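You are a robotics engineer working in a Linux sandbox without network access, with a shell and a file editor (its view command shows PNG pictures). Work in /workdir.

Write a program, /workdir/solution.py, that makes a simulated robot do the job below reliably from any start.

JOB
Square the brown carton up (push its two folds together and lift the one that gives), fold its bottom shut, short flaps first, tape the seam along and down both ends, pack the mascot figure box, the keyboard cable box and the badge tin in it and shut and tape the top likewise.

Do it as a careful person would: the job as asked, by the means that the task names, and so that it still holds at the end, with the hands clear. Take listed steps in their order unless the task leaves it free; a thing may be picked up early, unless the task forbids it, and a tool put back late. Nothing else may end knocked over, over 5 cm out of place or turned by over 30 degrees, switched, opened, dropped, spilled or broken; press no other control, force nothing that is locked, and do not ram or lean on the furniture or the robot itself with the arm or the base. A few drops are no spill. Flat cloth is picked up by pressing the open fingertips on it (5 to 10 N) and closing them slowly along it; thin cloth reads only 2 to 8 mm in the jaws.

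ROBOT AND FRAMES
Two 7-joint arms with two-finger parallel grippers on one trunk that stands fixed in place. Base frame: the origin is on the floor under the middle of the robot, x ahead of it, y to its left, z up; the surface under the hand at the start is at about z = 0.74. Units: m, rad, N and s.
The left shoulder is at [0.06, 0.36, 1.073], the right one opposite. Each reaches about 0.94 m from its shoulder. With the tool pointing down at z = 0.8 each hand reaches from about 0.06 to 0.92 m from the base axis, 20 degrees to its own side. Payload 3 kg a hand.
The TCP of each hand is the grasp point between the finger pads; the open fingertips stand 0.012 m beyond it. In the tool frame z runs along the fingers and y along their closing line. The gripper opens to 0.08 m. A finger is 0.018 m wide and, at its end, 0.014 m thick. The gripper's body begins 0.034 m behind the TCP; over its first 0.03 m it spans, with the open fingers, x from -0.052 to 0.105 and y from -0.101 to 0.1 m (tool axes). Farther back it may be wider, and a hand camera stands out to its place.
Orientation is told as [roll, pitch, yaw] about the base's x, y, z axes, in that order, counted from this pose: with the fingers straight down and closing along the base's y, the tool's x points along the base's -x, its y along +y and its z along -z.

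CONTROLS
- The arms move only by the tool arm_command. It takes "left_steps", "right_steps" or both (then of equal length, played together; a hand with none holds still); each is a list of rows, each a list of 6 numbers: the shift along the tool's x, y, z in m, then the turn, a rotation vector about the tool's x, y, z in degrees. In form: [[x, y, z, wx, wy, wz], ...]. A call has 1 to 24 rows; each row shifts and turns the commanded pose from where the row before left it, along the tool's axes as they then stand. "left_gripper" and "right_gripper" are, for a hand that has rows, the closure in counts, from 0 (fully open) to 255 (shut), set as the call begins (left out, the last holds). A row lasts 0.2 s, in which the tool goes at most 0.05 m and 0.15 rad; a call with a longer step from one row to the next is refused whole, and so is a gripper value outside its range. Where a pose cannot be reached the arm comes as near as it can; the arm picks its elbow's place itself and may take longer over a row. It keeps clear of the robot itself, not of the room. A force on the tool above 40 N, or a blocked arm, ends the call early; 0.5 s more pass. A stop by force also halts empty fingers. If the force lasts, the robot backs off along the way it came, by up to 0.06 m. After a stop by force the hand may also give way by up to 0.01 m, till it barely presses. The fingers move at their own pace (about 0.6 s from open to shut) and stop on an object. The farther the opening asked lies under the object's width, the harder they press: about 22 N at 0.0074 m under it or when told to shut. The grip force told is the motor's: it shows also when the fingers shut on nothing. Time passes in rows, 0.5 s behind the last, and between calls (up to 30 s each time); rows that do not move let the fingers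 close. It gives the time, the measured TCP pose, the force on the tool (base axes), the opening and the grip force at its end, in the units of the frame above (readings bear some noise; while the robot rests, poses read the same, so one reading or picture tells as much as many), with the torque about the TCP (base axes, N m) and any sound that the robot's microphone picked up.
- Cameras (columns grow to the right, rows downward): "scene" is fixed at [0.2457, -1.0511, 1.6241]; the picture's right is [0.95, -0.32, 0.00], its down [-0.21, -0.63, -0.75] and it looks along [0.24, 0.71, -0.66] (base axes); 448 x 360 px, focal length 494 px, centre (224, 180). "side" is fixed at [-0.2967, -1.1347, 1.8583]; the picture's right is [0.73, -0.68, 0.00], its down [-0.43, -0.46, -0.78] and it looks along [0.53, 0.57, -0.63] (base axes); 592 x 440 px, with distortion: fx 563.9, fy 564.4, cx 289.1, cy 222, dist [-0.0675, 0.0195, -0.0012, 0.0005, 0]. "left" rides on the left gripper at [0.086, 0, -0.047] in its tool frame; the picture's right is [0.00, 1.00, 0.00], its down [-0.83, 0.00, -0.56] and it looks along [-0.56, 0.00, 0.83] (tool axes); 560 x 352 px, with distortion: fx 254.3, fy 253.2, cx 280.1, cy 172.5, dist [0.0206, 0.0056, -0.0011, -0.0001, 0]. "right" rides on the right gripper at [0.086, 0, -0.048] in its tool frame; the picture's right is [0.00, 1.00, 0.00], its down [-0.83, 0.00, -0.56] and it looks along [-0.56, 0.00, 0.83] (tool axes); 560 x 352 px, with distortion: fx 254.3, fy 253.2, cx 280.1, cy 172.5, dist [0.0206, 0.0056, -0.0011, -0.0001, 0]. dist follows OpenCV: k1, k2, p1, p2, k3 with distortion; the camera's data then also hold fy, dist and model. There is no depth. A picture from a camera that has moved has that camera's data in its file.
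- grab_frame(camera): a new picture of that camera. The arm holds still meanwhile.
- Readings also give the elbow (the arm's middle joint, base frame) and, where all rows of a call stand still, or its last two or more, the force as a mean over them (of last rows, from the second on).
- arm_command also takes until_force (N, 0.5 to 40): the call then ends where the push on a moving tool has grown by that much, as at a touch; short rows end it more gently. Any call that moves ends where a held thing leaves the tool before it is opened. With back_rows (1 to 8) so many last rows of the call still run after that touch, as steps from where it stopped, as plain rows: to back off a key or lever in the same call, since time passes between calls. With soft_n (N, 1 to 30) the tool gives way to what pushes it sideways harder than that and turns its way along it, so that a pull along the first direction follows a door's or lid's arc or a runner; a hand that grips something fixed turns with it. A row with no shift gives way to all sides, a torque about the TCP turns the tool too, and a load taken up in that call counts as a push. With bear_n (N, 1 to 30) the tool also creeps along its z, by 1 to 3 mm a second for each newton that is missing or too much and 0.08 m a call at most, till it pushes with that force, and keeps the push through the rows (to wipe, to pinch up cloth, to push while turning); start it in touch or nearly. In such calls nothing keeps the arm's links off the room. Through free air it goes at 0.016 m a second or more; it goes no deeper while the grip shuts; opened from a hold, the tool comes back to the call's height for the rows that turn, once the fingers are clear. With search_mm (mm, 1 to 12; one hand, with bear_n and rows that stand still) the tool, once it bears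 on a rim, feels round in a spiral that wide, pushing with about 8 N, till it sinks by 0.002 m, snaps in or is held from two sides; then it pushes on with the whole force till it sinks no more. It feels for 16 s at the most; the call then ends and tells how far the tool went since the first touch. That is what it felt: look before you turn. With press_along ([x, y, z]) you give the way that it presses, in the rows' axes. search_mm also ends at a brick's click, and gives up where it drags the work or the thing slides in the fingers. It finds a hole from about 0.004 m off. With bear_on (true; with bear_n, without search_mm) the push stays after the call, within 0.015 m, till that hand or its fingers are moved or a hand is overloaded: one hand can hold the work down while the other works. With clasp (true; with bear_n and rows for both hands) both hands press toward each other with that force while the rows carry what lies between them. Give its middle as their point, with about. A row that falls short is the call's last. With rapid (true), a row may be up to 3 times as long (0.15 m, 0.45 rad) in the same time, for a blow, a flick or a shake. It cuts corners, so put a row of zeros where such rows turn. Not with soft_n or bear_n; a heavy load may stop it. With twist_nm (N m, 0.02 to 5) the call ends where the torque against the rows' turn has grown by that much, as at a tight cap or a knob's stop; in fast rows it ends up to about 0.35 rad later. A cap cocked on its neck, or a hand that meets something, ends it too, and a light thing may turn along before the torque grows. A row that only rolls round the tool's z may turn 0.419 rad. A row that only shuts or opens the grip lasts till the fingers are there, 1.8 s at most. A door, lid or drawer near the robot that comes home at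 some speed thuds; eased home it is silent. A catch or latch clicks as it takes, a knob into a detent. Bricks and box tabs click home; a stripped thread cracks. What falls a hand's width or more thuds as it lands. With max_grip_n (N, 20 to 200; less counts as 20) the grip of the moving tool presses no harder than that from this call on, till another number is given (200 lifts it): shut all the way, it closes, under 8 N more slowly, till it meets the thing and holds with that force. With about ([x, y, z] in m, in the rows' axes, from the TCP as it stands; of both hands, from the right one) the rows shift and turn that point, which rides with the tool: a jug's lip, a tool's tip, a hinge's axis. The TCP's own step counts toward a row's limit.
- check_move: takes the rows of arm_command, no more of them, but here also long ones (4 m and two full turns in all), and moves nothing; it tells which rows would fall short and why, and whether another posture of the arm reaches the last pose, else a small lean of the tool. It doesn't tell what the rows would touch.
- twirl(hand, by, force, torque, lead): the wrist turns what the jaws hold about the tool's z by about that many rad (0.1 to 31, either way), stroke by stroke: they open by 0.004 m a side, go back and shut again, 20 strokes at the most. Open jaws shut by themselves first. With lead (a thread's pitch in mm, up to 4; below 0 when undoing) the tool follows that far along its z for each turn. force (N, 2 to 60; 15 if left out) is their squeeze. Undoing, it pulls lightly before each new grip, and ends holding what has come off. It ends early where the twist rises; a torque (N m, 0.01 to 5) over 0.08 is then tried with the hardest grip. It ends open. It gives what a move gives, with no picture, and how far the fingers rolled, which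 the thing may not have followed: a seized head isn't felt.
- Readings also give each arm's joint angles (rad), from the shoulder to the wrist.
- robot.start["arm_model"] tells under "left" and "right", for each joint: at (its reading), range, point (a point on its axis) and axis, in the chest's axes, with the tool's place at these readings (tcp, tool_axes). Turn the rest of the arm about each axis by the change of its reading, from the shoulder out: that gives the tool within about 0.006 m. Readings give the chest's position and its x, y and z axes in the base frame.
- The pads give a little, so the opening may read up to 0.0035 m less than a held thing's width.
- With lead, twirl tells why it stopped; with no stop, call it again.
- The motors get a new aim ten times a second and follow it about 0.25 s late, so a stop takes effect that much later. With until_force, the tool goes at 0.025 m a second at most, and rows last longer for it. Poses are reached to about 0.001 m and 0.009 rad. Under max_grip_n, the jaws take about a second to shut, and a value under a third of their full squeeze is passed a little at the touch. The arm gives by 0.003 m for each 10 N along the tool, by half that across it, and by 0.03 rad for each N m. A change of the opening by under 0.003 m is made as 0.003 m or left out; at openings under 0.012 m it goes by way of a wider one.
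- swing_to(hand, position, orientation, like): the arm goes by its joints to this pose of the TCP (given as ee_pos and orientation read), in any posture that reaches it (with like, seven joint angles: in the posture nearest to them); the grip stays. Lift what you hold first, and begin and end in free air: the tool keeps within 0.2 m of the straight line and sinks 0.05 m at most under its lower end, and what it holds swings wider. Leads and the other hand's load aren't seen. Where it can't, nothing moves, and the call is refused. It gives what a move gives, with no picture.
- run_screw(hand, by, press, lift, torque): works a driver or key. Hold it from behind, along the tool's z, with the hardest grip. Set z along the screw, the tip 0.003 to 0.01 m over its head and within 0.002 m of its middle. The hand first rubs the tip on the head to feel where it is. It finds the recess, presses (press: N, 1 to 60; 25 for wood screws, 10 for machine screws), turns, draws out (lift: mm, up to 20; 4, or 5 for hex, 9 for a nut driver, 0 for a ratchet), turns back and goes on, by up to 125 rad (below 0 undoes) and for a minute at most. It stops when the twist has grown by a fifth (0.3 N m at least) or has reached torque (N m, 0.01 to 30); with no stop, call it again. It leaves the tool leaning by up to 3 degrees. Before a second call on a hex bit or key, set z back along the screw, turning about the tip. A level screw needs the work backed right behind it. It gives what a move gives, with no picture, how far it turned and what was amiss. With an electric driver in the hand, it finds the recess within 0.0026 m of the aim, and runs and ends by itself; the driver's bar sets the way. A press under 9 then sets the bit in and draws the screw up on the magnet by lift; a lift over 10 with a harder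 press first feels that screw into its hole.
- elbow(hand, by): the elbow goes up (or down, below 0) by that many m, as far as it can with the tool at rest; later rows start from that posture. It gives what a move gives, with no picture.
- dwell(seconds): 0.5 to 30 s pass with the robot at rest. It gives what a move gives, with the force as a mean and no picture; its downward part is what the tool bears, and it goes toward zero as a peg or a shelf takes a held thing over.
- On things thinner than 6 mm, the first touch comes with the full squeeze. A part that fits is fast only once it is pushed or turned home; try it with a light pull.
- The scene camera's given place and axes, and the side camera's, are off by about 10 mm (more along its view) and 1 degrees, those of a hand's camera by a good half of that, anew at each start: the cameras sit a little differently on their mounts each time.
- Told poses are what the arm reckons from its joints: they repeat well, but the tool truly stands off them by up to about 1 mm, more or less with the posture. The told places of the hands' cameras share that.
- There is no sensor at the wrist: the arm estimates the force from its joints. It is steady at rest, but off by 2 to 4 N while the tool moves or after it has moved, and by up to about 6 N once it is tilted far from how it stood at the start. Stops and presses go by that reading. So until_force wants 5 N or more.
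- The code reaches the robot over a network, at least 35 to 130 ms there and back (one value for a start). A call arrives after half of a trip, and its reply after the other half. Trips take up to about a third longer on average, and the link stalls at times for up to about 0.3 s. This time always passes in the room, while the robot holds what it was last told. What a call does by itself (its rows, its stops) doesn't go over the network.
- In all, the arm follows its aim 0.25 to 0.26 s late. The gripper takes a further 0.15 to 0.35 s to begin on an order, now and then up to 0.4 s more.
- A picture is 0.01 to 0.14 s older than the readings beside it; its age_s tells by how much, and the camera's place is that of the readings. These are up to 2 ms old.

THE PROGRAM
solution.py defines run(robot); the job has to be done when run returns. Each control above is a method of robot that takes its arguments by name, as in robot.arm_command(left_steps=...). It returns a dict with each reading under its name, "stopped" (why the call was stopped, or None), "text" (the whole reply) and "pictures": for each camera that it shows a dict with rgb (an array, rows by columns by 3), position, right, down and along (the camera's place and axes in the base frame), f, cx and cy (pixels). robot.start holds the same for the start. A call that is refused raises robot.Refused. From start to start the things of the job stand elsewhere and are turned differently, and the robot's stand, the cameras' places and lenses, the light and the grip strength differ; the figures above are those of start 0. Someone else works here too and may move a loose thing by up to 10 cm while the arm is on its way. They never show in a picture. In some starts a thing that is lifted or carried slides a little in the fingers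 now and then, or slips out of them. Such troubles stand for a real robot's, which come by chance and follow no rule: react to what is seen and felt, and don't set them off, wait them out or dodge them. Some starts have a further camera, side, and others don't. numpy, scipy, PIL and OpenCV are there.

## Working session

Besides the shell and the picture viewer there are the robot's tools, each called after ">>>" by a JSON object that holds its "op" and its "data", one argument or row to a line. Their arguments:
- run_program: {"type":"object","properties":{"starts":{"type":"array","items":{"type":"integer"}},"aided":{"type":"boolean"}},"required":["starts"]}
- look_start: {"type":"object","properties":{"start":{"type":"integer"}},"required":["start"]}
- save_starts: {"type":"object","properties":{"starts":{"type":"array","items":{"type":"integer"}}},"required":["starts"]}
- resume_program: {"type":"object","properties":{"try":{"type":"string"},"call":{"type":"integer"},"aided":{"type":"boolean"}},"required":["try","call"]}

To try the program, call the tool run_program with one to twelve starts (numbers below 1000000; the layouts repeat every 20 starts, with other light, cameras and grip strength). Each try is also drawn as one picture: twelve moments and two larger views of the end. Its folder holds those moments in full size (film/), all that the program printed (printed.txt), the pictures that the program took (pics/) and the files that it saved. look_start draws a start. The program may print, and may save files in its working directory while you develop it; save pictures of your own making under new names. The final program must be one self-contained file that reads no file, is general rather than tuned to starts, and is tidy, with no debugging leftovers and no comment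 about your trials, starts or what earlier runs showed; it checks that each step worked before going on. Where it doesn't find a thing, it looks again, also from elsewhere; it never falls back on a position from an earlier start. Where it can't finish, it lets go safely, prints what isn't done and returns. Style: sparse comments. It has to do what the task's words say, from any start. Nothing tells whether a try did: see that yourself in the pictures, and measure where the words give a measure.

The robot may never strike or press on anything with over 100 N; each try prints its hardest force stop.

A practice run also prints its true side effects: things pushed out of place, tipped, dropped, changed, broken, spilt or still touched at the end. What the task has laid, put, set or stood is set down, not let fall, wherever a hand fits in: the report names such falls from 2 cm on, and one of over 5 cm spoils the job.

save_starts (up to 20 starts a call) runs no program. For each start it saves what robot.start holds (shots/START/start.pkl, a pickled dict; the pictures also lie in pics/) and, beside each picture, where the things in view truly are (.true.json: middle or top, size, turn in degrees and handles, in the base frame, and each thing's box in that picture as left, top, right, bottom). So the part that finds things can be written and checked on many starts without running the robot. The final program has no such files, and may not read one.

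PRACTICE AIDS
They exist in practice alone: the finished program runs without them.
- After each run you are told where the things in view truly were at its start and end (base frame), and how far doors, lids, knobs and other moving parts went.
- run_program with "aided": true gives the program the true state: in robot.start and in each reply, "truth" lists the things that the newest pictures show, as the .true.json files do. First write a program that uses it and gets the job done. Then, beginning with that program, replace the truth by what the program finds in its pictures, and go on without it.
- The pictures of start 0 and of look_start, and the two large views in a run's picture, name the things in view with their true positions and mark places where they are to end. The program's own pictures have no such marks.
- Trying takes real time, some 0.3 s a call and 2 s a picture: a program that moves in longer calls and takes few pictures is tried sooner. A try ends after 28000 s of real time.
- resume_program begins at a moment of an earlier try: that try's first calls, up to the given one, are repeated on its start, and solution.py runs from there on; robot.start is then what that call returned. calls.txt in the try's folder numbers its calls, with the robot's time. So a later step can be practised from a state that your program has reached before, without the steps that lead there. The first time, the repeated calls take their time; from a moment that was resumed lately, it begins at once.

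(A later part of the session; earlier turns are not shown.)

```bash
cd /workdir; sed -n 1,400p src/steps.py
```

```text
# ---------------------------------------------------------------- the job

SURVEY = (((0.36, 0.22, 1.20), (0.60, 0.20), 0), ((0.45, 0.12, 1.16), (0.52, 0.30), 50),
          ((0.50, 0.24, 1.20), (0.50, 0.20), 0), ((0.48, 0.40, 1.16), (0.56, 0.20), -50),
          ((0.60, 0.42, 1.18), (0.52, 0.16), -100))
PARKED = {'left': (vec(0.42, 0.25, CLEAR), down(-20)), 'right': (vec(0.46, -0.52, CLEAR), down(20))}
GUN_WRIST, PINCH_WRIST, CLASP_WRIST, RIGHT_WRIST = (2.1, 0.3, 0.9), (1.7, 0.8, 0.3), (1.5, 0.8, 1.2), (0.3, 0.6, 0.3)
# the roller's place along the seam, its height and the gun's tilt before and after a strip
HOVER = (-0.19, 0.05, -20)
# where the end walls are clasped: distance from the taped face, offset from the middle
TIPPING, RISING = (0.034, 0.042), (0.088, 0.033)
# lean and depth of the grip; tilt, offset and the least height of the hand at which the thing touches down in the carton
GRASPS = dict(zip(ITEMS, ((24, 0.009), (31, 0.005), (-18, 0.002))))
SETTINGS = dict(zip(ITEMS, ((-14, -0.012, 0.092), (18, 0.017, 0.0935), (-4, -0.002, 0))))


def spots(x, y, yaws, step=0.012):
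    return np.array([(*p, yaw) for p in lattice(*zip(x, y), step) for yaw in yaws])


def choose(candidates, gaps, enough, near, weight=0.03):
    """The spot with the most room, up to enough; of like ones the nearest."""
    best = np.argmax(np.minimum(gaps, enough) - weight * vec(*[Place(*c).gap(near) for c in candidates]))
    return Place(*candidates[best], room=gaps[best])


def check(condition, otherwise):
    if not condition:
        raise Trouble(otherwise)


class Job:
    def __init__(self, robot):
        self.arms = Arms(robot)
        self.mounts, self.views, self.items, self.lifted = {}, [], {}, []
        self.box = self.gun = self.gun_home = self.hold = self.tray = self.leaflet = self.edge = self.lane = None
        self.state = 'open'

    # ------------------------------------------------------------ looking

    def shoot(self, *hands):
        views = [View(h, self.arms.call('grab_frame', camera=h)['pictures'][h], self.arms.width(h)) for h in hands]
        return [view.correct(*self.mounts[view.hand]) for view in views] if self.mounts else views

    def scan(self, shift=0):
        """Pictures of the whole table from several places."""
        views = []
        for (x, y, z), (tx, ty), yaw in SURVEY:
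            poses = {h: viewing(vec(x + shift, s * (y + 0.08) - 0.12, z + shift), vec(tx, s * (ty - 0.04) - 0.12, TABLE), s * yaw)
                     for h, s in SIDE.items()}
            if views:
                self.arms.move(**poses)
            else:
                self.arms.travel(grip=dict.fromkeys(HANDS, OPEN), **poses)
            views += self.shoot(*HANDS)
        return views

    def survey(self):
        views, self.mounts = [], {}
        for shift in (0, 0.04, -0.03):
            views += self.scan(shift)
            if not self.mounts:
                errors = mount_errors(views)
                self.mounts = {h: (errors[h], table_tint([v for v in views if v.hand == h])) for h in HANDS}
                views = [view.correct(*self.mounts[view.hand]) for view in views]
            self.tray, self.leaflet = self.tray or find_tray(views), self.leaflet or find_leaflet(views)
            self.box = self.box or find_flat(views, MIDDLE, WHOLE_TABLE)
            self.gun = self.gun or find_gun(views, MIDDLE, WHOLE_TABLE)
            self.items = {n: self.items.get(n) or find_item(views, MIDDLE, WHOLE_TABLE, n, self.tray) for n in ITEMS}
            missing = [n for n, found in {'carton': self.box, 'tape gun': self.gun, **self.items}.items() if not found]
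            if not missing and self.tray and self.leaflet:
                break
            views = views[-10:]
        check(not missing, f'not seen: {", ".join(missing)}')
        self.edge, self.lane = find_table_edge(views), self.gun.y + 0.29
        note('survey', self.box, self.gun, *self.items.values(), self.tray, self.leaflet, self.edge)

    def spot(self, what, near, look, find):
        """Finds a thing from close by; where it is not, looks all over the table and then closely again."""
        for tries in range(4):
            self.views = look(near, 0.02 * tries)
            found = find(self.views, near, NEARBY)
            note('SPOT', what, found)
            if found and np.linalg.norm(found.at() - near.at()) < 0.05:
                return found
            near = found or tries and find(self.scan(0.02 * (tries - 1)), MIDDLE, WHOLE_TABLE) or near
        raise Trouble(f'the {what} is not seen')

    def moved_to(self, place, find, *hands):
        """A last look before touching a thing: its new place, if it is no longer where it was."""
        found = find(self.shoot(*hands), place, NEARBY)
        note('LATE', found, found and found.gap(place, 180))
        return found if found and found.gap(place, 180) > 0.016 else None

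    def carton_finder(self, *ways):
        return lambda *where: find_carton(*where, ways, self.state)

    def look_at_flat(self):
        def look(flat, higher):
            spot = Place(flat.x, flat.y, np.clip(flat.yaw, -115, -65))
            self.arms.travel(grip=dict.fromkeys(HANDS, OPEN), **{
                h: viewing(spot.at(-0.24 * s, 0, 0.27 + higher), spot.at(-0.07 * s), spot.yaw + 90 - 90 * s) for h, s in SIDE.items()})
            return self.shoot(*HANDS)

        self.box = self.spot('flat carton', self.box, look, find_flat)

    def look_at_box(self, *ways, aside=0):
        def look(box, back):
            spot = Place(box.x, box.y, np.interp(box.yaw, (90, TAPING_YAW), (90, 113)))
            self.arms.travel(grip=dict.fromkeys(HANDS, OPEN), **{
                h: viewing(spot.at(0.23 * s, 0.1 - back - aside, 0.42 + back), spot.at(0.04 * s, 0, 0.1), spot.yaw - 90 - 58 * s)
                for h, s in SIDE.items()})
            return self.shoot(*HANDS)

        self.box = self.spot('carton', self.box, look, self.carton_finder(*ways))

    def confirm(self, test, looks=3):
        """Tries a test on the last pictures of the carton, then on ones from other places."""
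        views = self.views
        for aside in (0.07, -0.05)[:looks - 1]:
            if not test(views, self.box):
                self.look_at_box(self.box.up, aside=aside)
                views = views + self.views
        return test(views, self.box)

    def expect(self, place):
        """Notes where the carton should have come to stand."""
        self.box = Place(place.x, place.y, place.yaw % 180, up=self.box.up, flaps=None)

    # ------------------------------------------------------------ finding room

    def fixed(self):
        return (gun_solids(self.gun) + ([solid(self.tray, TRAY)] if self.tray else [])
                + ([leaflet_solid(self.leaflet)] if self.leaflet else []))

    def solids(self, but=None):
        return self.fixed() + [item_solid(name, item) for name, item in self.items.items() if name != but]

    def patch(self, yaws, x=(0.12, 0.29), step=0.012):
        """Spots between the tape gun and the things to pack."""
        return spots(self.edge + vec(*x), self.lane + vec(-0.1, 0.1), yaws, step)

    def folding_room(self, candidates):
        """The room there is to fold and pack the carton at these spots."""
        rim = RIM['top']
        shape = underside(outline(END, FACE), hand_points(
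            at_walls(ORIGIN, END, rim, 25, 0.01), on_short_flaps(ORIGIN, rim, -0.03, 0.045), on_short_flaps(ORIGIN, rim, 0.022, -0.018),
            *[pinching_long_flap(ORIGIN, rim, h, a, b) for h in HANDS for a, b in ((0, 0), (0, 0.05), (35, 0), (66, 0))]))
        reaching = hand_points(*map(self.best_grasp, self.items)) * vec(1, 1, 0) + TABLE * Z if self.items else ORIGIN.at()[None]
        x, yaw = candidates[:, 0], candidates[:, 2]
        return np.min([room(shape, candidates, self.fixed()),
                       [distance(reaching, [solid(Place(*c), (2 * END, 2 * FACE, 0.3), -0.1)]).min() for c in candidates],
                       0.02 + leeway([{'left': in_box(ORIGIN, 20, 0.017, 0.25)}, on_long_flaps(ORIGIN, RIM['bottom'], 10, 0.08)], candidates),
                       x - 0.44, x - self.edge - 0.1, 0.045 - 0.005 * np.abs(yaw - 91)], 0)

    def taping_room(self, candidates):
        """The room there is to tape the carton at these spots and to turn it right round."""
        rim = RIM[self.box.up]
        moments = [at_walls(Place(0, 0, -turn), half, rim, 0, 0.015) for turn in range(0, 91, 15) for half in (END, FACE)]
        shape = underside([ORIGIN.at() + np.hypot(END, FACE) * heading(a) for a in range(0, 360, 8)],
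                          hand_points(at_walls(ORIGIN, END, rim, 25, 0.015), *moments))
        return np.min([room(shape, candidates, self.solids()), candidates[:, 0] - self.edge - 0.1, candidates[:, 0] - 0.42,
                       0.015 + leeway(moments + [{'left': on_seam(ORIGIN, rim, 0.05, 0.08)}], candidates)], 0)

    def free_spot(self, body, moments, x, near):
        candidates = in_reach(moments, self.patch(range(77, 98, 5), x))
        spot = choose(candidates, room(underside(body, hand_points(*moments)), candidates, self.solids()), 0.018, near, 0.06)
        note('flip', spot, spot.room)
        return spot

    # ------------------------------------------------------------ squaring up

    def make_room(self):
        """Slides the flat carton until the fingers fit beside both folds."""
        body = outline(0.18, 0.126)
        shape = underside(hand_points(squeeze(ORIGIN, *SQUEEZE[0][:4], -0.005)), body)
        moments = [squeeze(ORIGIN, *key) for key in SQUEEZE]
        for tries in range(10):
            self.look_at_flat()
            flat, solids = self.box, self.solids()
            candidates = in_reach(moments, self.patch(range(-110, -69, 5), step=0.006))
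            goal = choose(candidates, room(shape, candidates, solids), 0.012, flat, 0.05)
            gap = room(shape, flat.spot, solids)[0]
            note('flat', flat, gap, goal, goal.room)
            if (abs(flat.yaw + 90) < 26 and flat.x > self.edge + 0.105 and gap > min(0.004, goal.room - 0.001 * (2 + tries))
                    and (leeway(moments, flat.spot)[0] > 0 or flat.gap(goal) < 0.02)):
                return
            turn = wrap(goal.yaw - flat.yaw)
            stops = self.patch(flat.yaw + np.clip(turn * np.linspace(0.4 * (abs(turn) > 45), 1, 5), -45, 45))
            stops = np.vstack([goal.spot[:int(abs(turn) <= 45)], stops])
            ends = [flat.spot, goal.spot] if abs(turn) < 90 else [flat.spot]
            gaps = np.min([room(body, end + k * (stops - end), solids) for end in ends for k in np.linspace(0.15, 1, 7)], 0)
            self.slide(choose(stops, gaps, min(0.002, room(body, flat.spot, solids)[0]), goal, 0.02))
        raise Trouble('there is no room to squeeze the carton')

    def slide(self, goal):
        arms, flat = self.arms, self.box
        turn = wrap(goal.yaw - flat.yaw)
        start = Place(flat.x, flat.y, -90 - min(turn, 0))
        end = Place(goal.x, goal.y, start.yaw + turn)
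        note('slide', goal)
        arms.play([on_flat(start, 0.1)], grip=dict.fromkeys(HANDS, counts(0.04)))
        if not self.moved_to(flat, find_flat, *HANDS):
            arms.play([on_flat(start, 0.012)])
            arms.play([on_flat(start, -0.003)], 0.005)
            arms.play([on_flat(start.toward(end, k), -0.003) for k in np.linspace(0, 1, 3 + int(abs(turn) / 4))], 0.012)
            arms.play([on_flat(end, 0.008)], 0.006)
            self.box = Place(goal.x, goal.y, goal.yaw, up='flat')

    def raise_carton(self):
        """Pushes the folds together, lifts the one that gives until the walls have passed square, and stands it up."""
        arms, flat = self.arms, self.box
        moments = [upend(ORIGIN, 0.126, 90, s) for s in (0, 0.027, 0.054)]
        candidates = in_reach(moments, self.patch(range(-105, -69, 5), (0.11, 0.29)))
        stand = choose(candidates, room(underside(outline(0.1, 0.14), hand_points(*moments)), candidates, self.solids()), 0.02, flat)
        note('stand', stand, stand.room)
        keys = np.array(SQUEEZE, float)
        beside = squeeze(flat, *keys[0, :4], -0.005)
        arms.play([{h: shifted(p, 0.08 * Z) for h, p in beside.items()}], grip=dict.fromkeys(HANDS, counts(0.049)))
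        if self.moved_to(flat, find_flat, *HANDS):
            return
        arms.play([{h: shifted(p, 0.025 * Z) for h, p in beside.items()}])
        arms.play([beside], 0.008)
        note('beside', *[arms.lag(h) * 1000 for h in HANDS])
        check(max(arms.lag(h)[2] for h in HANDS) < 0.003, 'a finger came down on the carton')
        arms.play([squeeze(flat, *keys[0])], 0.004)
        keys[:2, 4] += np.clip(0.0005 * (26 - (arms.force('right') - arms.force('left')) @ flat.u / 2), 0, 0.008)
        arms.play([squeeze(flat, *keys[0])], 0.002)
        note('pressed', *[arms.lag(h) * 1000 for h in HANDS])
        check(arms.pressed_apart(flat.u) > 0.008, 'the fingers miss the folds')
        arms.play([squeeze(flat, *key) for key in ramp(keys[:2], (2, 9, 9, 9, 1)) + ramp(keys[1:3], (3.5, 4, 4, 4, 1))[1:]])
        note('lifted', *[arms.lag(h) * 1000 for h in HANDS])
        turned = flat.moved(0.03, 0, min(-92 - flat.yaw, 0)).moved(-0.03)
        arms.play([squeeze(flat.toward(turned, np.clip((key[1] - 25) / 25 + (key[0] > 128), 0, 1)), *key)
                   for key in ramp(keys[2:], (4.5, 4, 4, 4, 1))[1:]])
        note('diamond', *[arms.lag(h) * 1000 for h in HANDS])
        check(arms.pressed_apart(turned.u) > 0.0015, 'the carton has not opened')
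        start = turned.moved(*(sum(p for p, _ in squeeze(ORIGIN, *SQUEEZE[-1]).values())[:2] / 2))
        arms.play([upend(start, z, 0) for z in (0.16, 0.175, 0.195)]
                  + [upend(start.toward(stand, k), 0.21, 90 * k) for k in np.linspace(0, 1, 16)]
                  + [upend(stand, z, 90) for z in (0.18, 0.15, 0.135, 0.13, 0.126)])
        note('stood', *[arms.lag(h) * 1000 for h in HANDS])
        arms.play([upend(stand, 0.126, 90, s) for s in (0.002, 0.005, 0.012, 0.02, 0.03, 0.04, 0.048, 0.056)])
        arms.play([upend(stand, z, 90, s) for z, s in ((0.14, 0.064), (0.18, 0.08), (0.34, 0.09))])
        self.box.up = 'bottom'
        self.expect(stand.moved(turn=141))

    def square_up(self):
        for _ in range(4):
            if self.box.up == 'flat':
                self.make_room()
                self.raise_carton()
            if self.box.up != 'flat':
                self.look_at_box('bottom', 'flat')
            if self.box.up == 'bottom':
                return
        raise Trouble('the carton stays flat')

    # ------------------------------------------------------------ moving the standing carton

    def carry(self, goal):
        """Takes the open carton by its near flap."""
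        arms, box, rim = self.arms, self.box, RIM[self.box.up]
        lift = 0.008 if box.up == 'bottom' or len(self.items) == len(ITEMS) else 0
        arms.travel(right=PARKED['right'], left=over_near_flap(box, rim, 0.06), grip={'left': counts(0.05)})
        arms.move(0.02, left=over_near_flap(box, rim))
        arms.grip(left=SHUT)
        note('pinch', arms.width('left'))
        if arms.holds('left', BOARD):
            arms.move(0.02, left=[over_near_flap(box.toward(goal, k), rim, lift) for k in np.linspace(0, 1, 6)])
            arms.move(0.004, left=over_near_flap(goal, rim))
            self.expect(goal)
        arms.grip(left=counts(0.04))
        arms.move(left=shifted(arms.aim['left'], 0.06 * Z))

    def bring_home(self, slack=0):
        """Carries the open carton to where there is room to work on it, unless it has that."""
        candidates = spots((0.45, 0.58), self.lane + vec(-0.1, 0.1), (88, 91, 94))
        home = choose(candidates, self.folding_room(candidates), 0.035, Place(0.51, -0.16, 91))
        for tries in range(5):
            note('home', home, home.room, self.folding_room(self.box.spot)[0])
            if self.folding_room(self.box.spot)[0] > min(0.015, home.room - 0.006) - slack - 0.003 * tries:
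                return
            self.carry(home)
            self.look_at_box(self.box.up)
        raise Trouble('the carton cannot be moved into reach')

    def shove(self, goal, turn):
        """Slides the carton between the open fingers of both hands, turning it by about a right angle at most."""
        arms, box = self.arms, self.box
        quarters = round((80 - box.yaw - turn / 2) / 90)
        start, half = box.moved(turn=90 * quarters), FACE if quarters % 2 else END
        stop = Place(goal.x, goal.y, start.yaw + turn)

        def hands(place, *offsets):
            return at_walls(place, half, RIM[box.up], max(25 * (self.state != 'shut'), (place.yaw - 55) / 6), *offsets)

        arms.travel(**hands(start, END - half + 0.04, 0.1), grip=dict.fromkeys(HANDS, counts(0.06)))
        arms.play([hands(start, 0.02, 0.05), hands(start, 0.015)], 0.02)
        arms.play([hands(start, -0.004)], 0.005)
        arms.play([hands(start.toward(stop, k), -0.004) for k in np.linspace(0, 1, 3 + int(abs(turn) / 4))[1:]], 0.014)
        note('turned', *[arms.lag(h) * 1000 for h in HANDS])
        self.expect(Place(goal.x, goal.y, box.yaw + turn))
        arms.play([hands(stop, 0.008)], 0.005)
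        arms.play([hands(stop, 0.012, 0.05)] + [hands(stop.moved(turn=k * max(75 - stop.yaw, 0)), END - half + 0.04, 0.11)
                                                for k in (0, 0.33, 0.67, 1)])

    def turn(self, angle, goal, fits):
        """Shoves the carton until it has turned by the angle and stands at the goal, or where it fits as well."""
        for tries in range(7):
            if abs(angle) < 4 + tries and fits(0.002 * tries):
                return
            before, step = self.box, angle if abs(angle) < 98 else 90 * np.sign(angle)
            self.shove(goal, step)
            self.look_at_box(before.up)
            angle -= step + wrap(self.box.yaw - before.yaw - step, 180)
        raise Trouble('the carton does not turn')

    def turn_for_taping(self, more=0):
        candidates = spots((0.44, 0.58), self.lane + vec(-0.06, 0.14), (TAPING_YAW,))
        goal = choose(candidates, self.taping_room(candidates), 0.03, self.box)
        note('taping', goal, goal.room, self.taping_room(self.box.spot)[0])
        self.turn(wrap(TAPING_YAW - self.box.yaw, 180) + more, goal,
                  lambda slack: self.taping_room(self.box.spot)[0] > min(0.015, goal.room - 0.008) - slack)

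    # ------------------------------------------------------------ folding

    def fold_short_flaps(self):
        arms, box, rim = self.arms, self.box, RIM[self.box.up]
        arms.travel(**on_short_flaps(box, rim, -0.035, 0.13), grip=dict.fromkeys(HANDS, OPEN))
        arms.play([on_short_flaps(box, rim, -0.03, 0.045)])
        arms.play([on_short_flaps(box, rim, 0.022, 0.045), on_short_flaps(box, rim, 0.022, 0.002)], 0.008)
        arms.play([on_short_flaps(box, rim, 0.022, -0.016)], 0.005)
        note('shorts', *[arms.lag(h) * 1000 for h in HANDS])
        arms.play([on_short_flaps(box, rim, 0.022, 0.06)], 0.015)
        arms.play([on_short_flaps(box, rim, 0, 0.12)])
        self.state = 'shorts'

    def fold_long_flaps(self):
        """Bends the far flap over the short ones while they are held down, then the near one."""
        arms, box, rim = self.arms, self.box, RIM[self.box.up]
        near, far = (angle * (angle > 12) for angle in box.flaps[2:])

        def pinch(hand, angle, back=0):
            return pinching_long_flap(box, rim, hand, angle, back)

        arms.travel(PINCH_WRIST, {'left': counts(0.04)}, left=pinch('left', far, 0.05))
        arms.travel(grip={'right': OPEN}, right=across_short_flaps(box, rim, 0.05))
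        arms.move(0.012, left=pinch('left', far), right=across_short_flaps(box, rim, -0.004))
        arms.grip(left=SHUT)
        note('far pinched', arms.width('left'), arms.lag('right') * 1000)
        check(arms.holds('left', BOARD), 'the far flap is not in the fingers')
        arms.move(left=[pinch('left', a) for a in np.linspace(far, 36, 13)[1:]])
        arms.move(right=[across_short_flaps(box, rim, 0.12), shifted(across_short_flaps(box, rim, 0.18), -0.1 * box.u)])
        arms.travel(RIGHT_WRIST, {'right': counts(0.04)}, right=pinch('right', near, 0.05))
        arms.move(0.012, left=[pinch('left', a) for a in range(42, 67, 6)],
                  right=[pinch('right', near, b) for b in np.linspace(0.04, 0, 5)])
        arms.grip(right=SHUT)
        note('near pinched', arms.width('right'))
        check(arms.holds('right', BOARD), 'the near flap is not in the fingers')
        arms.move(right=[pinch('right', a) for a in (*range(3, 30, 3), *range(30, 67, 6)) if a > min(near, 60)])
        arms.play([{h: pinch(h, a) for h in HANDS} for a in range(60, 35, -6)])
        arms.grip(**dict.fromkeys(HANDS, counts(0.035)))
        arms.play([{h: pinch(h, 36, 0.05) for h in HANDS}], 0.02)

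    def crease(self):
        """Presses both long flaps flat, so that they spring back only half way."""
        arms, box, rim = self.arms, self.box, RIM[self.box.up]
        arms.travel(**on_long_flaps(box, rim, 10), grip=dict.fromkeys(HANDS, SHUT))
        arms.play([on_long_flaps(box, rim, a) for a in range(15, 96, 5)])
        note('creased', *[arms.lag(h) * 1000 for h in HANDS])
        arms.play([on_long_flaps(box, rim, a) for a in range(85, 24, -15)] + [on_long_flaps(box, rim, 25, 0.08)])
        self.state = 'ajar'

    def fold(self, end):
        for _ in range(7):
            self.look_at_box(end)
            if max(self.box.flaps[2:]) < 12:
                self.bring_home(0.012 * (min(self.box.flaps[:2]) > 40))
            shorts, longs = self.box.flaps[:2], self.box.flaps[2:]
            if self.state == 'ajar' and min(longs) > 20:
                return
            if max(longs) < 12 and min(shorts) < 40:
                self.fold_short_flaps()
                continue
            if min(longs) < 12:
                self.fold_long_flaps()
            self.crease()
        raise Trouble('the flaps do not stay folded')

    # ------------------------------------------------------------ taping

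    def with_gun(self, *poses):
        return [compose(pose, self.hold) for pose in poses]

    def look_at_gun(self, swivel=0.3):
        def look(gun, higher):
            arms, pose = self.arms, compose(gun_lying(gun, 0.14 + higher), on_handle(GUN_LEAN + 16))
```

```bash
cd /workdir; sed -n 400,730p src/steps.py; cat src/dev.py; cat exp/drop.py
```

```text
            arms, pose = self.arms, compose(gun_lying(gun, 0.14 + higher), on_handle(GUN_LEAN + 16))
            if angle_between(pose, arms.aim['right']) > 0.7:
                arms.travel(right=PARKED['right'])
                arms.swing('right', pose, GUN_WRIST, swivel)
            arms.move(right=pose, grip={'right': OPEN})
            return self.shoot('right')

        self.gun = self.spot('tape gun', self.gun, look, find_gun)

    def measure_hold(self, sag=0):
        """Tells whether the tape gun is still in the fingers much as it was taken."""
        found = self.arms.holds('right', HANDLE_WIDTH) and find_hold(self.shoot('right')[0], self.arms.pose('right'))
        if found:
            self.hold = on_handle(*found, sag)
        note('HOLD', sag, found)
        return found and abs(found[0] - GUN_LEAN) < 14 and np.linalg.norm(found[1]) < 0.009

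    def take_gun(self):
        arms, swivel = self.arms, 0.3
        for _ in range(6):
            self.look_at_gun(swivel)
            self.hold = on_handle(GUN_LEAN)
            arms.move(right=self.with_gun(gun_lying(self.gun, 0.04)), grip={'right': counts(0.042)})
            note('wrist', vec(*arms.now['right_joint angles']))
            # with the wrist bent the other way, the arm cannot roll along the seam
            if arms.now['right_joint angles'][5] < -0.12:
                arms.travel(right=PARKED['right'])
                swivel += 0.3
                continue
            if arms.move(0.008, right=self.with_gun(gun_lying(self.gun)), until_force=12, must=False):
                arms.grip(right=SHUT)
                if self.measure_hold():
                    self.gun_home = self.gun_home or self.gun
                    if arms.move(0.02, right=self.with_gun(gun_lying(self.gun, 0.06)), must=False):
                        return
                arms.grip(right=counts(0.042))
            arms.move(right=shifted(arms.aim['right'], 0.1 * Z))
        raise Trouble('the tape gun cannot be picked up')

    def gun_path(self):
        """Hand poses from above the gun's place to where it hangs beside the carton's right end."""
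        (start, R), (goal, goal_R) = self.with_gun(gun_lying(self.gun_home, 0.06), rolling(self.box, *HOVER))
        turn = Rotation.from_matrix(goal_R @ R.T).as_rotvec()
        turn -= 2 * np.pi * unit(turn) * (turn @ R[:, 2] > 0)
        return [(start + k * (goal - start) + 4 * k * (1 - k) * vec(0, -0.06, 0.04), Rotation.from_rotvec(k * turn).as_matrix() @ R)
                for k in np.linspace(0, 1, 25)]

    def return_gun(self):
        arms, home = self.arms, self.gun_home
        for _ in range(4):
            path = self.gun_path()
            way = path[np.argmin([angle_between(pose, arms.aim['right']) for pose in path])::-1]
            if arms.holds('right', HANDLE_WIDTH) and arms.move(0.03, right=way, must=False):
                self.measure_hold()
                arms.move(0.02, right=self.with_gun(gun_lying(home, 0.06), gun_lying(home, 0.018)), until_force=12, must=False)
                arms.move(0.004, right=self.with_gun(gun_lying(home, -0.008)), until_force=8, must=False)
                note('laid', (arms.pose('right')[0] - home.at()) * 1000)
            arms.grip(right=counts(0.042))
            arms.move(right=shifted(arms.aim['right'], 0.1 * Z))
            self.gun = home
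            self.look_at_gun()
            if self.gun.gap(home) < 0.03:
                return arms.swing('right', PARKED['right'])
            self.take_gun()
        raise Trouble('the tape gun is not back in its place')

    def hold_seam(self):
        """Presses the long flaps down with the left hand, unless the carton is no longer where it was."""
        arms, box, rim = self.arms, self.box, RIM[self.box.up]
        arms.travel(left=on_seam(box, rim, 0.05, 0.065), grip={'left': OPEN})
        if self.moved_to(box, self.carton_finder(box.up), 'right'):
            return False
        for height, opening in ((0.028, 0.08), (0.014, 0.06), (-0.008, 0.045)):
            arms.move(0.006, left=on_seam(box, rim, 0.05, height), grip={'left': counts(opening)})
        note('held', arms.lag('left') * 1000)
        check(0.004 < arms.lag('left')[2] < 0.012, 'the long flaps do not lie flat')
        return True

    def lay_strip(self, deeper):
        """Tapes from half way down the right end wall to beyond the middle of the seam."""
        arms, box, rim = self.arms, self.box, RIM[self.box.up]
        keys, seam = [HOVER], 0.0035 - deeper

        def roll(step, *more):
            arms.move(step, right=self.with_gun(*[rolling(box, *key) for key in ramp([keys[-1], *more], (0.05, 0.05, 5))[1:]]))
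            keys.extend(more)
            note('roll', vec(*more[-1]) * (1000, 1000, 1), arms.heard, arms.lag('right') * 1000)
            check(arms.holds('right', HANDLE_WIDTH), 'the tape gun has slipped out')

        try:
            for wall in (-0.114, -0.1115, -0.109):
                roll(0.03, (-0.137, -0.048, -48))
                arms.heard = ''
                roll(0.005, (wall, -0.048, -48), (wall, -0.03, -48))
                if 'rip' in arms.heard:
                    break
                roll(0.01, (-0.137, -0.03, -48))
            else:
                raise Trouble('the tape does not take')
            roll(0.008, (wall, -0.006, -48), (wall, 0.001, -42))
            for edge in (0.0055, 0.007, 0.0085, 0.01):
                roll(0.004, (-0.111, edge, -30), (-0.105, edge, -22))
                if arms.lag('right') @ box.u > -0.002:
                    break
                seam += 0.0007
            else:
                raise Trouble('the roller does not get over the edge')
            roll(0.004, (-0.098, seam, -19))
            roll(0.006, (-0.05, seam, -18))
            arms.move(0.012, left=[on_seam(box, rim, s, h) for s, h in ((0.05, 0.008), (0.092, 0.008), (0.092, -0.005))])
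            roll(0.01, (0.03, seam, -18))
        finally:
            arms.heard = ''
            arms.move(0.02, right=shifted(arms.aim['right'], 0.03 * Z - 0.02 * box.u))
            arms.move(0.03, right=self.with_gun(rolling(box, keys[-1][0] - 0.02, 0.06, -20), rolling(box, *HOVER)))
        note('parted', arms.heard)

    def tape_right_end(self, deeper):
        arms = self.arms
        if not self.hold_seam():
            return
        self.take_gun()
        try:
            arms.move(0.03, right=self.gun_path())
            if self.measure_hold(2) and arms.lag('left')[2] > 0.004:
                self.lay_strip(deeper)
                self.state = 'shut'
        finally:
            if arms.aim['left'][0][2] < CLEAR:
                arms.move(left=[shifted(arms.aim['left'], 0.035 * Z), shifted(arms.aim['left'], 0.13 * Z + 0.05 * self.box.u)])
            self.return_gun()

    def tape(self, end):
        """Lays a strip from each end, turning the carton round in between; the two overlap in the middle."""
        self.look_at_box(end)
        for half_turn in (0, -180):
            self.turn_for_taping(half_turn)
            strips = 0
            while not self.confirm(shows_tape, 2 if strips else 1):
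                check(strips < 4, 'the tape does not cover the seam')
                self.turn_for_taping()
                self.tape_right_end(0.0007 * strips)
                self.look_at_box(end)
                strips += 1

    # ------------------------------------------------------------ turning over

    def quarter_turn(self, start, goal, corners, rolls):
        """Turns the carton about the line between its clasped end walls; corners are (v, z) from that line."""
        arms = self.arms

        def height(turn):
            return max(-v * sin(turn) - z * cos(turn) for v, z in corners)

        def hands(k, lift, left_gap=-0.005, right_gap=None):
            return clasp(start.toward(goal, k), height(90 * k) + lift, rolls[0] + k * (rolls[1] - rolls[0]),
                         left_gap, left_gap if right_gap is None else right_gap)

        if arms.aim['left'][0][2] > CLEAR - 0.05:
            arms.travel(CLASP_WRIST, left=hands(0, 0.12, 0.03)['left'])
            arms.travel(RIGHT_WRIST, right=hands(0, 0.12, 0.03)['right'])
        arms.play([hands(0, 0.1, 0.03), hands(0, 0.04, 0.018)], grip={'left': counts(0.05), 'right': SHUT})
        arms.play([hands(0, 0, 0.012)], 0.015)
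        arms.play([hands(0, 0, 0.004, 0.012), hands(0, 0, -0.004, 0.012), hands(0, 0, -0.009, -0.001)], 0.004)
        start = start.moved(-0.004)
        note('clasp', *[arms.lag(h) * 1000 for h in HANDS])
        check(arms.pressed_apart(start.u) > 0.004, 'the carton is not between the hands')
        arms.play([hands(0, 0.006), hands(0, 0.014)] + [hands(k, 0.014 + 0.02 * sin(180 * k)) for k in np.linspace(0.05, 1, 20)], 0.03)
        note('turned', *[arms.lag(h) * 1000 for h in HANDS])
        arms.play([hands(1, 0), hands(1, 0, 0.004)], 0.004)
        arms.play([hands(1, 0.003, 0.012), hands(1, 0.05, 0.018), hands(1, 0.12, 0.03)])

    def turn_over(self):
        """Tips the carton onto its near wall, then onto its taped bottom."""
        tall = RIM['bottom'] + 0.007
        for _ in range(4):
            self.look_at_box(*sorted(('bottom', 'side', 'top'), key=lambda up: up != self.box.up))
            if self.box.up == 'top':
                return
            upright = self.free_spot(outline(END, FACE), [clasp(ORIGIN.moved(0, -RISING[1]), RISING[0], 0, 0.012, 0.012)],
                                     (0.11, 0.33), Place(0.48, self.box.y, 91))
            side = self.box
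            if self.box.up == 'bottom':
                self.turn(90 - self.box.yaw, self.box, lambda slack: True)
                side = self.free_spot(outline(END, tall / 2) + tall / 2 * Y,
                                      [clasp(ORIGIN.moved(0, TIPPING[0]), FACE + TIPPING[1], 45, 0.012, 0.012),
                                       clasp(ORIGIN.moved(0, RISING[0]), FACE + RISING[1], -90, 0.012, 0.012)],
                                      (0.17, 0.38), upright.moved(0, -0.06))
                self.quarter_turn(self.box.moved(0, TIPPING[1]), side.moved(0, TIPPING[0]),
                                  [(v - TIPPING[1], TIPPING[0] - z) for v in (-FACE, FACE) for z in (0, tall)], (-45, 45))
                self.box = Place(side.x, side.y, side.yaw, up='side')
            self.quarter_turn(side.moved(0, RISING[0]), upright.moved(0, -RISING[1]),
                              [(v - RISING[0], z - RISING[1]) for v in (0, tall) for z in (-FACE, FACE)], (-90, 0))
            self.box, self.state = Place(upright.x, upright.y, upright.yaw, up='top'), 'open'
        raise Trouble('the carton does not stand on its bottom')

    # ------------------------------------------------------------ packing

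    def grasp_heading(self, name, item):
        return np.interp(item.x, (0.55, 0.7), (130, 10)) if 'tin' in name else 55 + wrap(item.yaw - 55, 180)

    def best_grasp(self, name):
        return on_item(self.items[name], *GRASPS[name], self.grasp_heading(name, self.items[name]))

    def above_grasp(self, name):
        p, R = self.best_grasp(name)
        return vec(np.clip(p[0], 0.42, 0.72), p[1], TABLE + 0.27), R

    def drag_clear(self, name):
        """Drags a thing away from what stands where the fingers have to go; tells whether that was needed."""
        item, (p, R) = self.items[name], self.best_grasp(name)
        here = Place(item.x, item.y, 0)
        shape = underside(hand_points((p, R)), p + lattice((-0.009, -0.05, 0), (0.009, 0.05, TIP)) @ R.T,
                          spread(outline(*vec(*item.size[:2]) / 2), item.spot)[0] + 0.015 * Z) - vec(item.x, item.y, 0)
        others = [solid(self.box, (2 * END, 2 * FACE, RIM['top'] + FLAP))] + self.solids(name)
        candidates = spots(item.x + vec(-0.04, 0.04), item.y + vec(-0.04, 0.04), (0,), 0.008)
        goal = choose(candidates, room(shape, candidates, others), 0.008, here, 0.1)
        note('drag', room(shape, here.spot, others)[0], goal, goal.room)
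        if room(shape, here.spot, others)[0] > min(0.001, goal.room - 0.004):
            return False
        top = item.base + item.size[2]
        self.arms.move(grip={'left': counts(0.016)}, left=[(here.at(z=top + z), down(-90)) for z in (0.2, 0.03)])
        self.arms.move(0.005, must=False, left=[(spot.at(z=top + TIP + z), down(-90))
                                                for spot, z in ((here, -0.003), (goal, -0.003), (goal, 0.01))])
        return True

    def pick(self, name):
        arms = self.arms

        def look(item, higher):
            self.arms.travel(grip={'left': counts(0.072)}, left=(
                vec(np.clip(item.x, 0.42, 0.72), item.y, TABLE + 0.27 + 2 * higher), lean(heading(self.grasp_heading(name, item)), -15)))
            return self.shoot('left')

        def find(*where):
            return find_item(*where, name, self.tray)

        for _ in range(6):
            self.items[name] = item = self.spot(name, self.items[name], look, find)
            if self.drag_clear(name):
                continue
            p, R = self.best_grasp(name)
            arms.move(left=[self.above_grasp(name), (p + 0.09 * Z, R)])
            if self.moved_to(item, find, 'left'):
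                continue
            arms.move(left=(p + 0.035 * Z, R))
            if arms.move(0.008, left=(p, R), until_force=12, must=False):
                arms.grip(left=SHUT)
                if abs(arms.width('left') - item.size[1]) < 0.005:
                    arms.move(0.03, left=[(p + 0.06 * Z, R), self.above_grasp(name)], must=False)
                    note('picked', name, arms.width('left'))
                    if arms.holds('left', item.size[1]):
                        return self.lifted.append(name)
                arms.grip(left=counts(0.072))
        raise Trouble(f'the {name} cannot be picked up')

    def put_in(self, name):
        """Lowers what the left hand holds into the carton until it touches; puts it back if it does not get down."""
        arms, (tilt, along, least) = self.arms, SETTINGS[name]
        for force in (7, 11, 15):
            self.box = self.moved_to(self.box, self.carton_finder('top'), 'right') or self.box
            way = [(arms.aim['left'][0], down(-60))] * int(arms.aim['left'][0][1] > self.box.y + 0.1)
            arms.move(left=way + [in_box(self.box, tilt, along, height) for height in (0.27, 0.23)], must=False)
            if not arms.holds('left', self.items[name].size[1]):
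                return
            arms.move(0.005, left=in_box(self.box, tilt, along, 0.07), until_force=force, must=False)
            height = arms.pose('left')[0][2] - TABLE
            note('placed', name, (arms.pose('left')[0] - self.box.at()) * 1000)
            if least * (self.lifted.count(name) < 3) < height < 0.115:
                arms.grip(left=counts(0.068))
                return arms.move(0.025, left=in_box(self.box, tilt, along, 0.26))
            arms.move(0.025, left=in_box(self.box, tilt, along, 0.27))
            if height < 0.115:
                break
        p, R = self.best_grasp(name)
        arms.move(left=[(self.above_grasp(name)[0], down(-60)), self.above_grasp(name), (p + 0.06 * Z, R), (p + 0.03 * Z, R)])
        arms.move(0.005, left=(p - 0.01 * Z, R), until_force=7, must=False)
        arms.grip(left=counts(0.072))

    def pack(self, name):
        for _ in range(5):
            self.look_at_box('top')
            if name in self.lifted and self.confirm(partial(shows_inside, ITEM_COLOURS[name]), 2):
                return self.items.pop(name)
            self.bring_home(0.012 * (len(self.items) < len(ITEMS)))
            self.arms.travel(right=viewing(self.box.at(-0.24, 0.17, 0.43), self.box.at(-0.05, 0, 0.12), 15))
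            self.pick(name)
            self.put_in(name)
        raise Trouble(f'the {name} is not in the carton')

    # ------------------------------------------------------------ the whole

    def let_go(self, *hands):
        """Sets down what a hand may carry, opens the fingers and takes the hand up."""
        arms = self.arms
        for h in hands:
            if arms.width(h) > 0.01 and arms.now[h + '_grasp_force'] > 10:
                arms.move(0.005, **{h: (vec(*arms.aim[h][0][:2], TABLE + 0.02), arms.aim[h][1])}, until_force=8, must=False)
            arms.move(grip={h: counts(min(max(arms.width(h) + 0.02, 0.04), 0.08))}, **{h: [arms.aim[h]] * 2}, must=False)
        low = [h for h in hands if arms.aim[h][0][2] < CLEAR]
        if low:
            arms.move(0.01, must=False, **{h: shifted(arms.aim[h], 0.01 * Z - 0.03 * arms.aim[h][1][:, 2]) for h in low})
            arms.move(must=False, **{h: (vec(*arms.aim[h][0][:2], CLEAR), arms.aim[h][1]) for h in low})

    def steps(self):
        return [('find the things', self.survey), ('square the carton up', self.square_up),
                ('fold the bottom shut', partial(self.fold, 'bottom')), ('tape the bottom', partial(self.tape, 'bottom')),
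                ('turn the carton over', self.turn_over), *[(f'pack the {name}', partial(self.pack, name)) for name in ITEMS],
                ('fold the top shut', partial(self.fold, 'top')), ('tape the top', partial(self.tape, 'top')),
                ('take the hands away', partial(self.arms.travel, **PARKED))]

    def attempt(self, name, step):
        for _ in range(5):
            try:
                step()
                return True
            except Trouble as trouble:
                print(f'Could not {name}: {trouble}')
                note('TROUBLE', trouble)
                self.let_go(*HANDS)
        return False


def run(robot):
    job = Job(robot)
    steps = job.steps()
    for k, (name, step) in enumerate(steps):
        if not job.attempt(name, step):
            print('Not done:', '; '.join(name for name, _ in steps[k:]))
            return
    print('Done')


# ================================================================ DEV ONLY
import json, pickle, base64, traceback
np.set_printoptions(precision=3, suppress=True, linewidth=170)
TRUTH, JOB = {}, []
_log, _rows, _notes, _looks = (open(f, 'w') for f in ('truth.jsonl', 'rows.jsonl', 'notes.txt', 'looks.jsonl'))
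def _take(o, name='', n=0, w=0):
    tr = o.get('truth')
    if isinstance(tr, dict): tr = tr.get('things', tr)
    for t in tr or []: TRUTH[t['name']] = dict(t, k=n)
    if name == 'grab_frame': _log.write(json.dumps({'k': n, 'things': tr, 'w': w}) + '\n'); _log.flush()
_call = Arms.call
def _dev_call(self, name, **args):
    q0 = {h: list(self.now[h + '_joint angles']) for h in HANDS}; t0 = self.now['t']
    self.n = getattr(self, 'n', 0) + 1
    o = _call(self, name, **args); _take(o, name, self.n, self.width(args['camera']) if 'camera' in args else 0)
    if name in ('arm_command', 'swing_to'):
        _rows.write(json.dumps([self.n, name, args, q0, {h: list(o[h + '_joint angles']) for h in HANDS}, o['t'] - t0, [str(v) for k, v in o.items() if 'reach' in k]]) + '\n'); _rows.flush()
        if any('reach' in k for k in o) or o['stopped'] and 'until_force' not in args: note('STOP', o['stopped'], [k + str(v) for k, v in o.items() if 'reach' in k])
        if any(k in str(o.get('heard', '')) for k in ('thud', 'crack')): note('HEARD', o['heard'])
    return o
Arms.call = _dev_call
def cart():
    s = ' '.join(f"{n[13:].replace(' flap','').replace(' bottom','B').replace(' top','T').replace(' wall','W')}={t['now']:.0f}" for n, t in sorted(TRUTH.items()) if 'now' in t and n.startswith('brown'))
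    c = TRUTH.get('brown carton', {})
    return f"C{c.get('centre')} {c.get('yaw')} {c.get('tilt')} {s}" if c else ''
def note(tag, *a):
    A = JOB[0].arms
    f = lambda x: f'({x.x:.3f},{x.y:.3f},{x.yaw:.0f})' if isinstance(x, Place) else f'{x:.3f}' if isinstance(x, (float, np.floating)) else str(x.round(1)) if isinstance(x, np.ndarray) else str(x)
    if tag in ('SPOT', 'LATE') and TRUTH: a = a + (true_error(a[0] if tag == 'SPOT' else None, a[tag == 'SPOT']),)
    if tag == 'HOLD' and TRUTH: a = (a[0], a[1] and np.r_[a[1][0], a[1][1] * 1000], 'true', true_hold(A))
    s = f"{getattr(A, 'n', 0)} {tag} " + ' '.join(map(f, a))
    _notes.write(f"{s} | t={A.now['t']:.0f} F{A.force('left').round()}{A.force('right').round()} {cart()} q" + ' '.join(str(vec(*A.now[h + '_joint angles']).round(1)) for h in HANDS) + '\n'); _notes.flush()
def true_box(up):
    c = TRUTH['brown carton']; a = heading(c['yaw']); n = np.cross(Z, a) * (1 if up == 'bottom' else -1)
    w = [TRUTH.get(f'brown carton {k} wall') for k in ('left', 'right', 'back')]
    al = max((x for x in w[:2] if x), key=lambda x: x['k'])['now']
    return Place(*(vec(*c['centre']) + 0.0767 * sin(al) * n + 0.075 * cos(al) * a)[:2], c['yaw'])
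def true_error(what, p):
    try:
        up = getattr(p, 'up', None)
        if up in RIM: t = true_box(up)
        elif up == 'flat':
            t = max((TRUTH.get(n, {'k': -1}) for n in ('brown carton inside', 'brown carton')), key=lambda t: t['k'])
            t = Place(*t['top'][:2], t['yaw']).moved(.075, .045) if 'top' in t else Place(*t['centre'][:2], t['yaw']).moved(.075)
        else:
            t = min((TRUTH[n] for n in ('red tape gun', *ITEMS) if n in TRUTH), key=lambda t: np.hypot(t['centre'][0] - p.x, t['centre'][1] - p.y))
            t = Place(*t['centre'][:2], t['yaw'])
        d = p.at() - t.at()
        return f'err {d @ p.u * 1000:.0f},{d @ p.v * 1000:.0f},{wrap(p.yaw - t.yaw, 180):.1f}'
    except Exception as e: return '?'
def true_hold(A):
    t = TRUTH['red tape gun']; p, R = A.pose('right'); H, R0 = on_handle(GUN_LEAN)
    c = R0 @ R.T @ (vec(*t['centre']) - p); want = vec(0, 0, .029) - H
    Q = Rotation.from_rotvec(np.cross(unit(want), unit(c))).as_rotvec(degrees=True)
    return vec(GUN_LEAN + Q[1], Q[2], (np.linalg.norm(want) - np.linalg.norm(c)) * 1000)
_spot, _moved = Job.spot, Job.moved_to
def _dump(kind, near, found, n0):
    P = lambda p: p and {k: np.asarray(v).tolist() for k, v in p.__dict__.items() if k not in ('u', 'v', 'spot')}
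    _looks.write(json.dumps([kind, n0, JOB[0].arms.n, P(near), P(found)]) + '\n'); _looks.flush(); return found
def spot(self, what, near, *a): n0 = self.arms.n; return _dump(what, near, _spot(self, what, near, *a), n0)
def moved_to(self, near, *a): n0 = self.arms.n; return _dump('late', near, _moved(self, near, *a), n0)
Job.spot, Job.moved_to = spot, moved_to
def freeze(x):
    if isinstance(x, Place): return ('PLACE', dict(x.__dict__))
    if isinstance(x, dict): return {k: freeze(v) for k, v in x.items() if k not in ('arms', 'views')}
    return type(x)(map(freeze, x)) if type(x) in (list, tuple) else x
def thaw(x):
    if type(x) is tuple and len(x) == 2 and isinstance(x[0], str) and x[0] == 'PLACE':
        p = Place(0, 0, 0); p.__dict__.update(x[1]); return p
    if isinstance(x, dict): return {k: thaw(v) for k, v in x.items()}
    return type(x)(map(thaw, x)) if type(x) in (list, tuple) else x
NAMES = 'survey square foldB tapeB flip masc keyb badg foldT tapeT park'.split()
def run(robot):
    J = Job(robot); JOB.append(J); A = J.arms; first, last = 0, len(NAMES)
    if 'RESUME' in globals():
        name, A.n, A.aim, job, truth = thaw(pickle.loads(base64.b64decode(RESUME)))
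        J.__dict__.update(job); TRUTH.update(truth); first = NAMES.index(name)
    else: _take(robot.start); A.n = 0
    if globals().get('UNTIL'): last = NAMES.index(UNTIL) + 1
    for tag, (name, step) in list(zip(NAMES, J.steps()))[first:last]:
        pickle.dump(freeze((tag, A.n, A.aim, J.__dict__, TRUTH)), open(f'state_{tag}.pkl', 'wb')); note('====', tag)
        if not J.attempt(name, step): return print('NOT DONE', tag)
    print('Done')
# fault injection: opens the right hand after so many rows of carrying the gun, then looks and ends
GUNS = {0:(.535,-.525),1:(.616,-.411),2:(.434,-.409),3:(.556,-.464),5:(.47,-.485),6:(.609,-.524),8:(.513,-.494),10:(.56,-.375),12:(.43,-.527),13:(.547,-.426),16:(.484,-.36),18:(.529,-.403),4:(.43,-.448),7:(.525,-.541),9:(.526,-.525),11:(.566,-.414),14:(.616,-.475),15:(.43,-.49),17:(.554,-.497),19:(.533,-.457)}
DROPS = dict(zip((0,1,2,3,5,6,8,10,12,13,16,18),(9,14,19,24,28,34,44,52,60,68,76,84)))
class Enough(Exception): pass
_c2 = Arms.call; ROWS = [None]; DONE = []
def dropping(self, name, **args):
    if name == 'arm_command' and 'right_steps' in args and ROWS[0] is not None and not DONE:
        n = len(args['right_steps'])
        if n >= ROWS[0]:
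            args['right_steps'] = args['right_steps'][:max(1, ROWS[0])]; args.pop('left_steps', None); DONE.append(1)
            _c2(self, name, **args); still = [[0.] * 6] * 4
            _c2(self, name, right_steps=still, right_gripper=counts(.03)); o = dict(_c2(self, name, right_steps=still, right_gripper=255))
            note('DROPPED', self.pose('right')[0] * 1000); o['stopped'] = 'the held thing left the tool'; return o
        ROWS[0] -= n
    return _c2(self, name, **args)
Arms.call = dropping
_mh = Job.measure_hold
def mh(self, sag=0):
    if ROWS[0] is None:
        g = self.gun; lay = min(GUNS, key=lambda k: np.hypot(GUNS[k][0] - g.x, GUNS[k][1] - g.y)); ROWS[0] = DROPS.get(lay, 30); print('layout', lay, 'rows', ROWS[0])
    return _mh(self, sag)
Job.measure_hold = mh
if 'FULL' not in globals():
    _lg = Job.look_at_gun
    def lg(self, *a):
        if DONE:
            self.arms.travel(right=PARKED['right']); self.scan(); raise Enough
        return _lg(self, *a)
    Job.look_at_gun = lg
    _run = run
    def run(robot):
        try: _run(robot)
        except Enough: t = TRUTH['red tape gun']; print('GUN', t)
```

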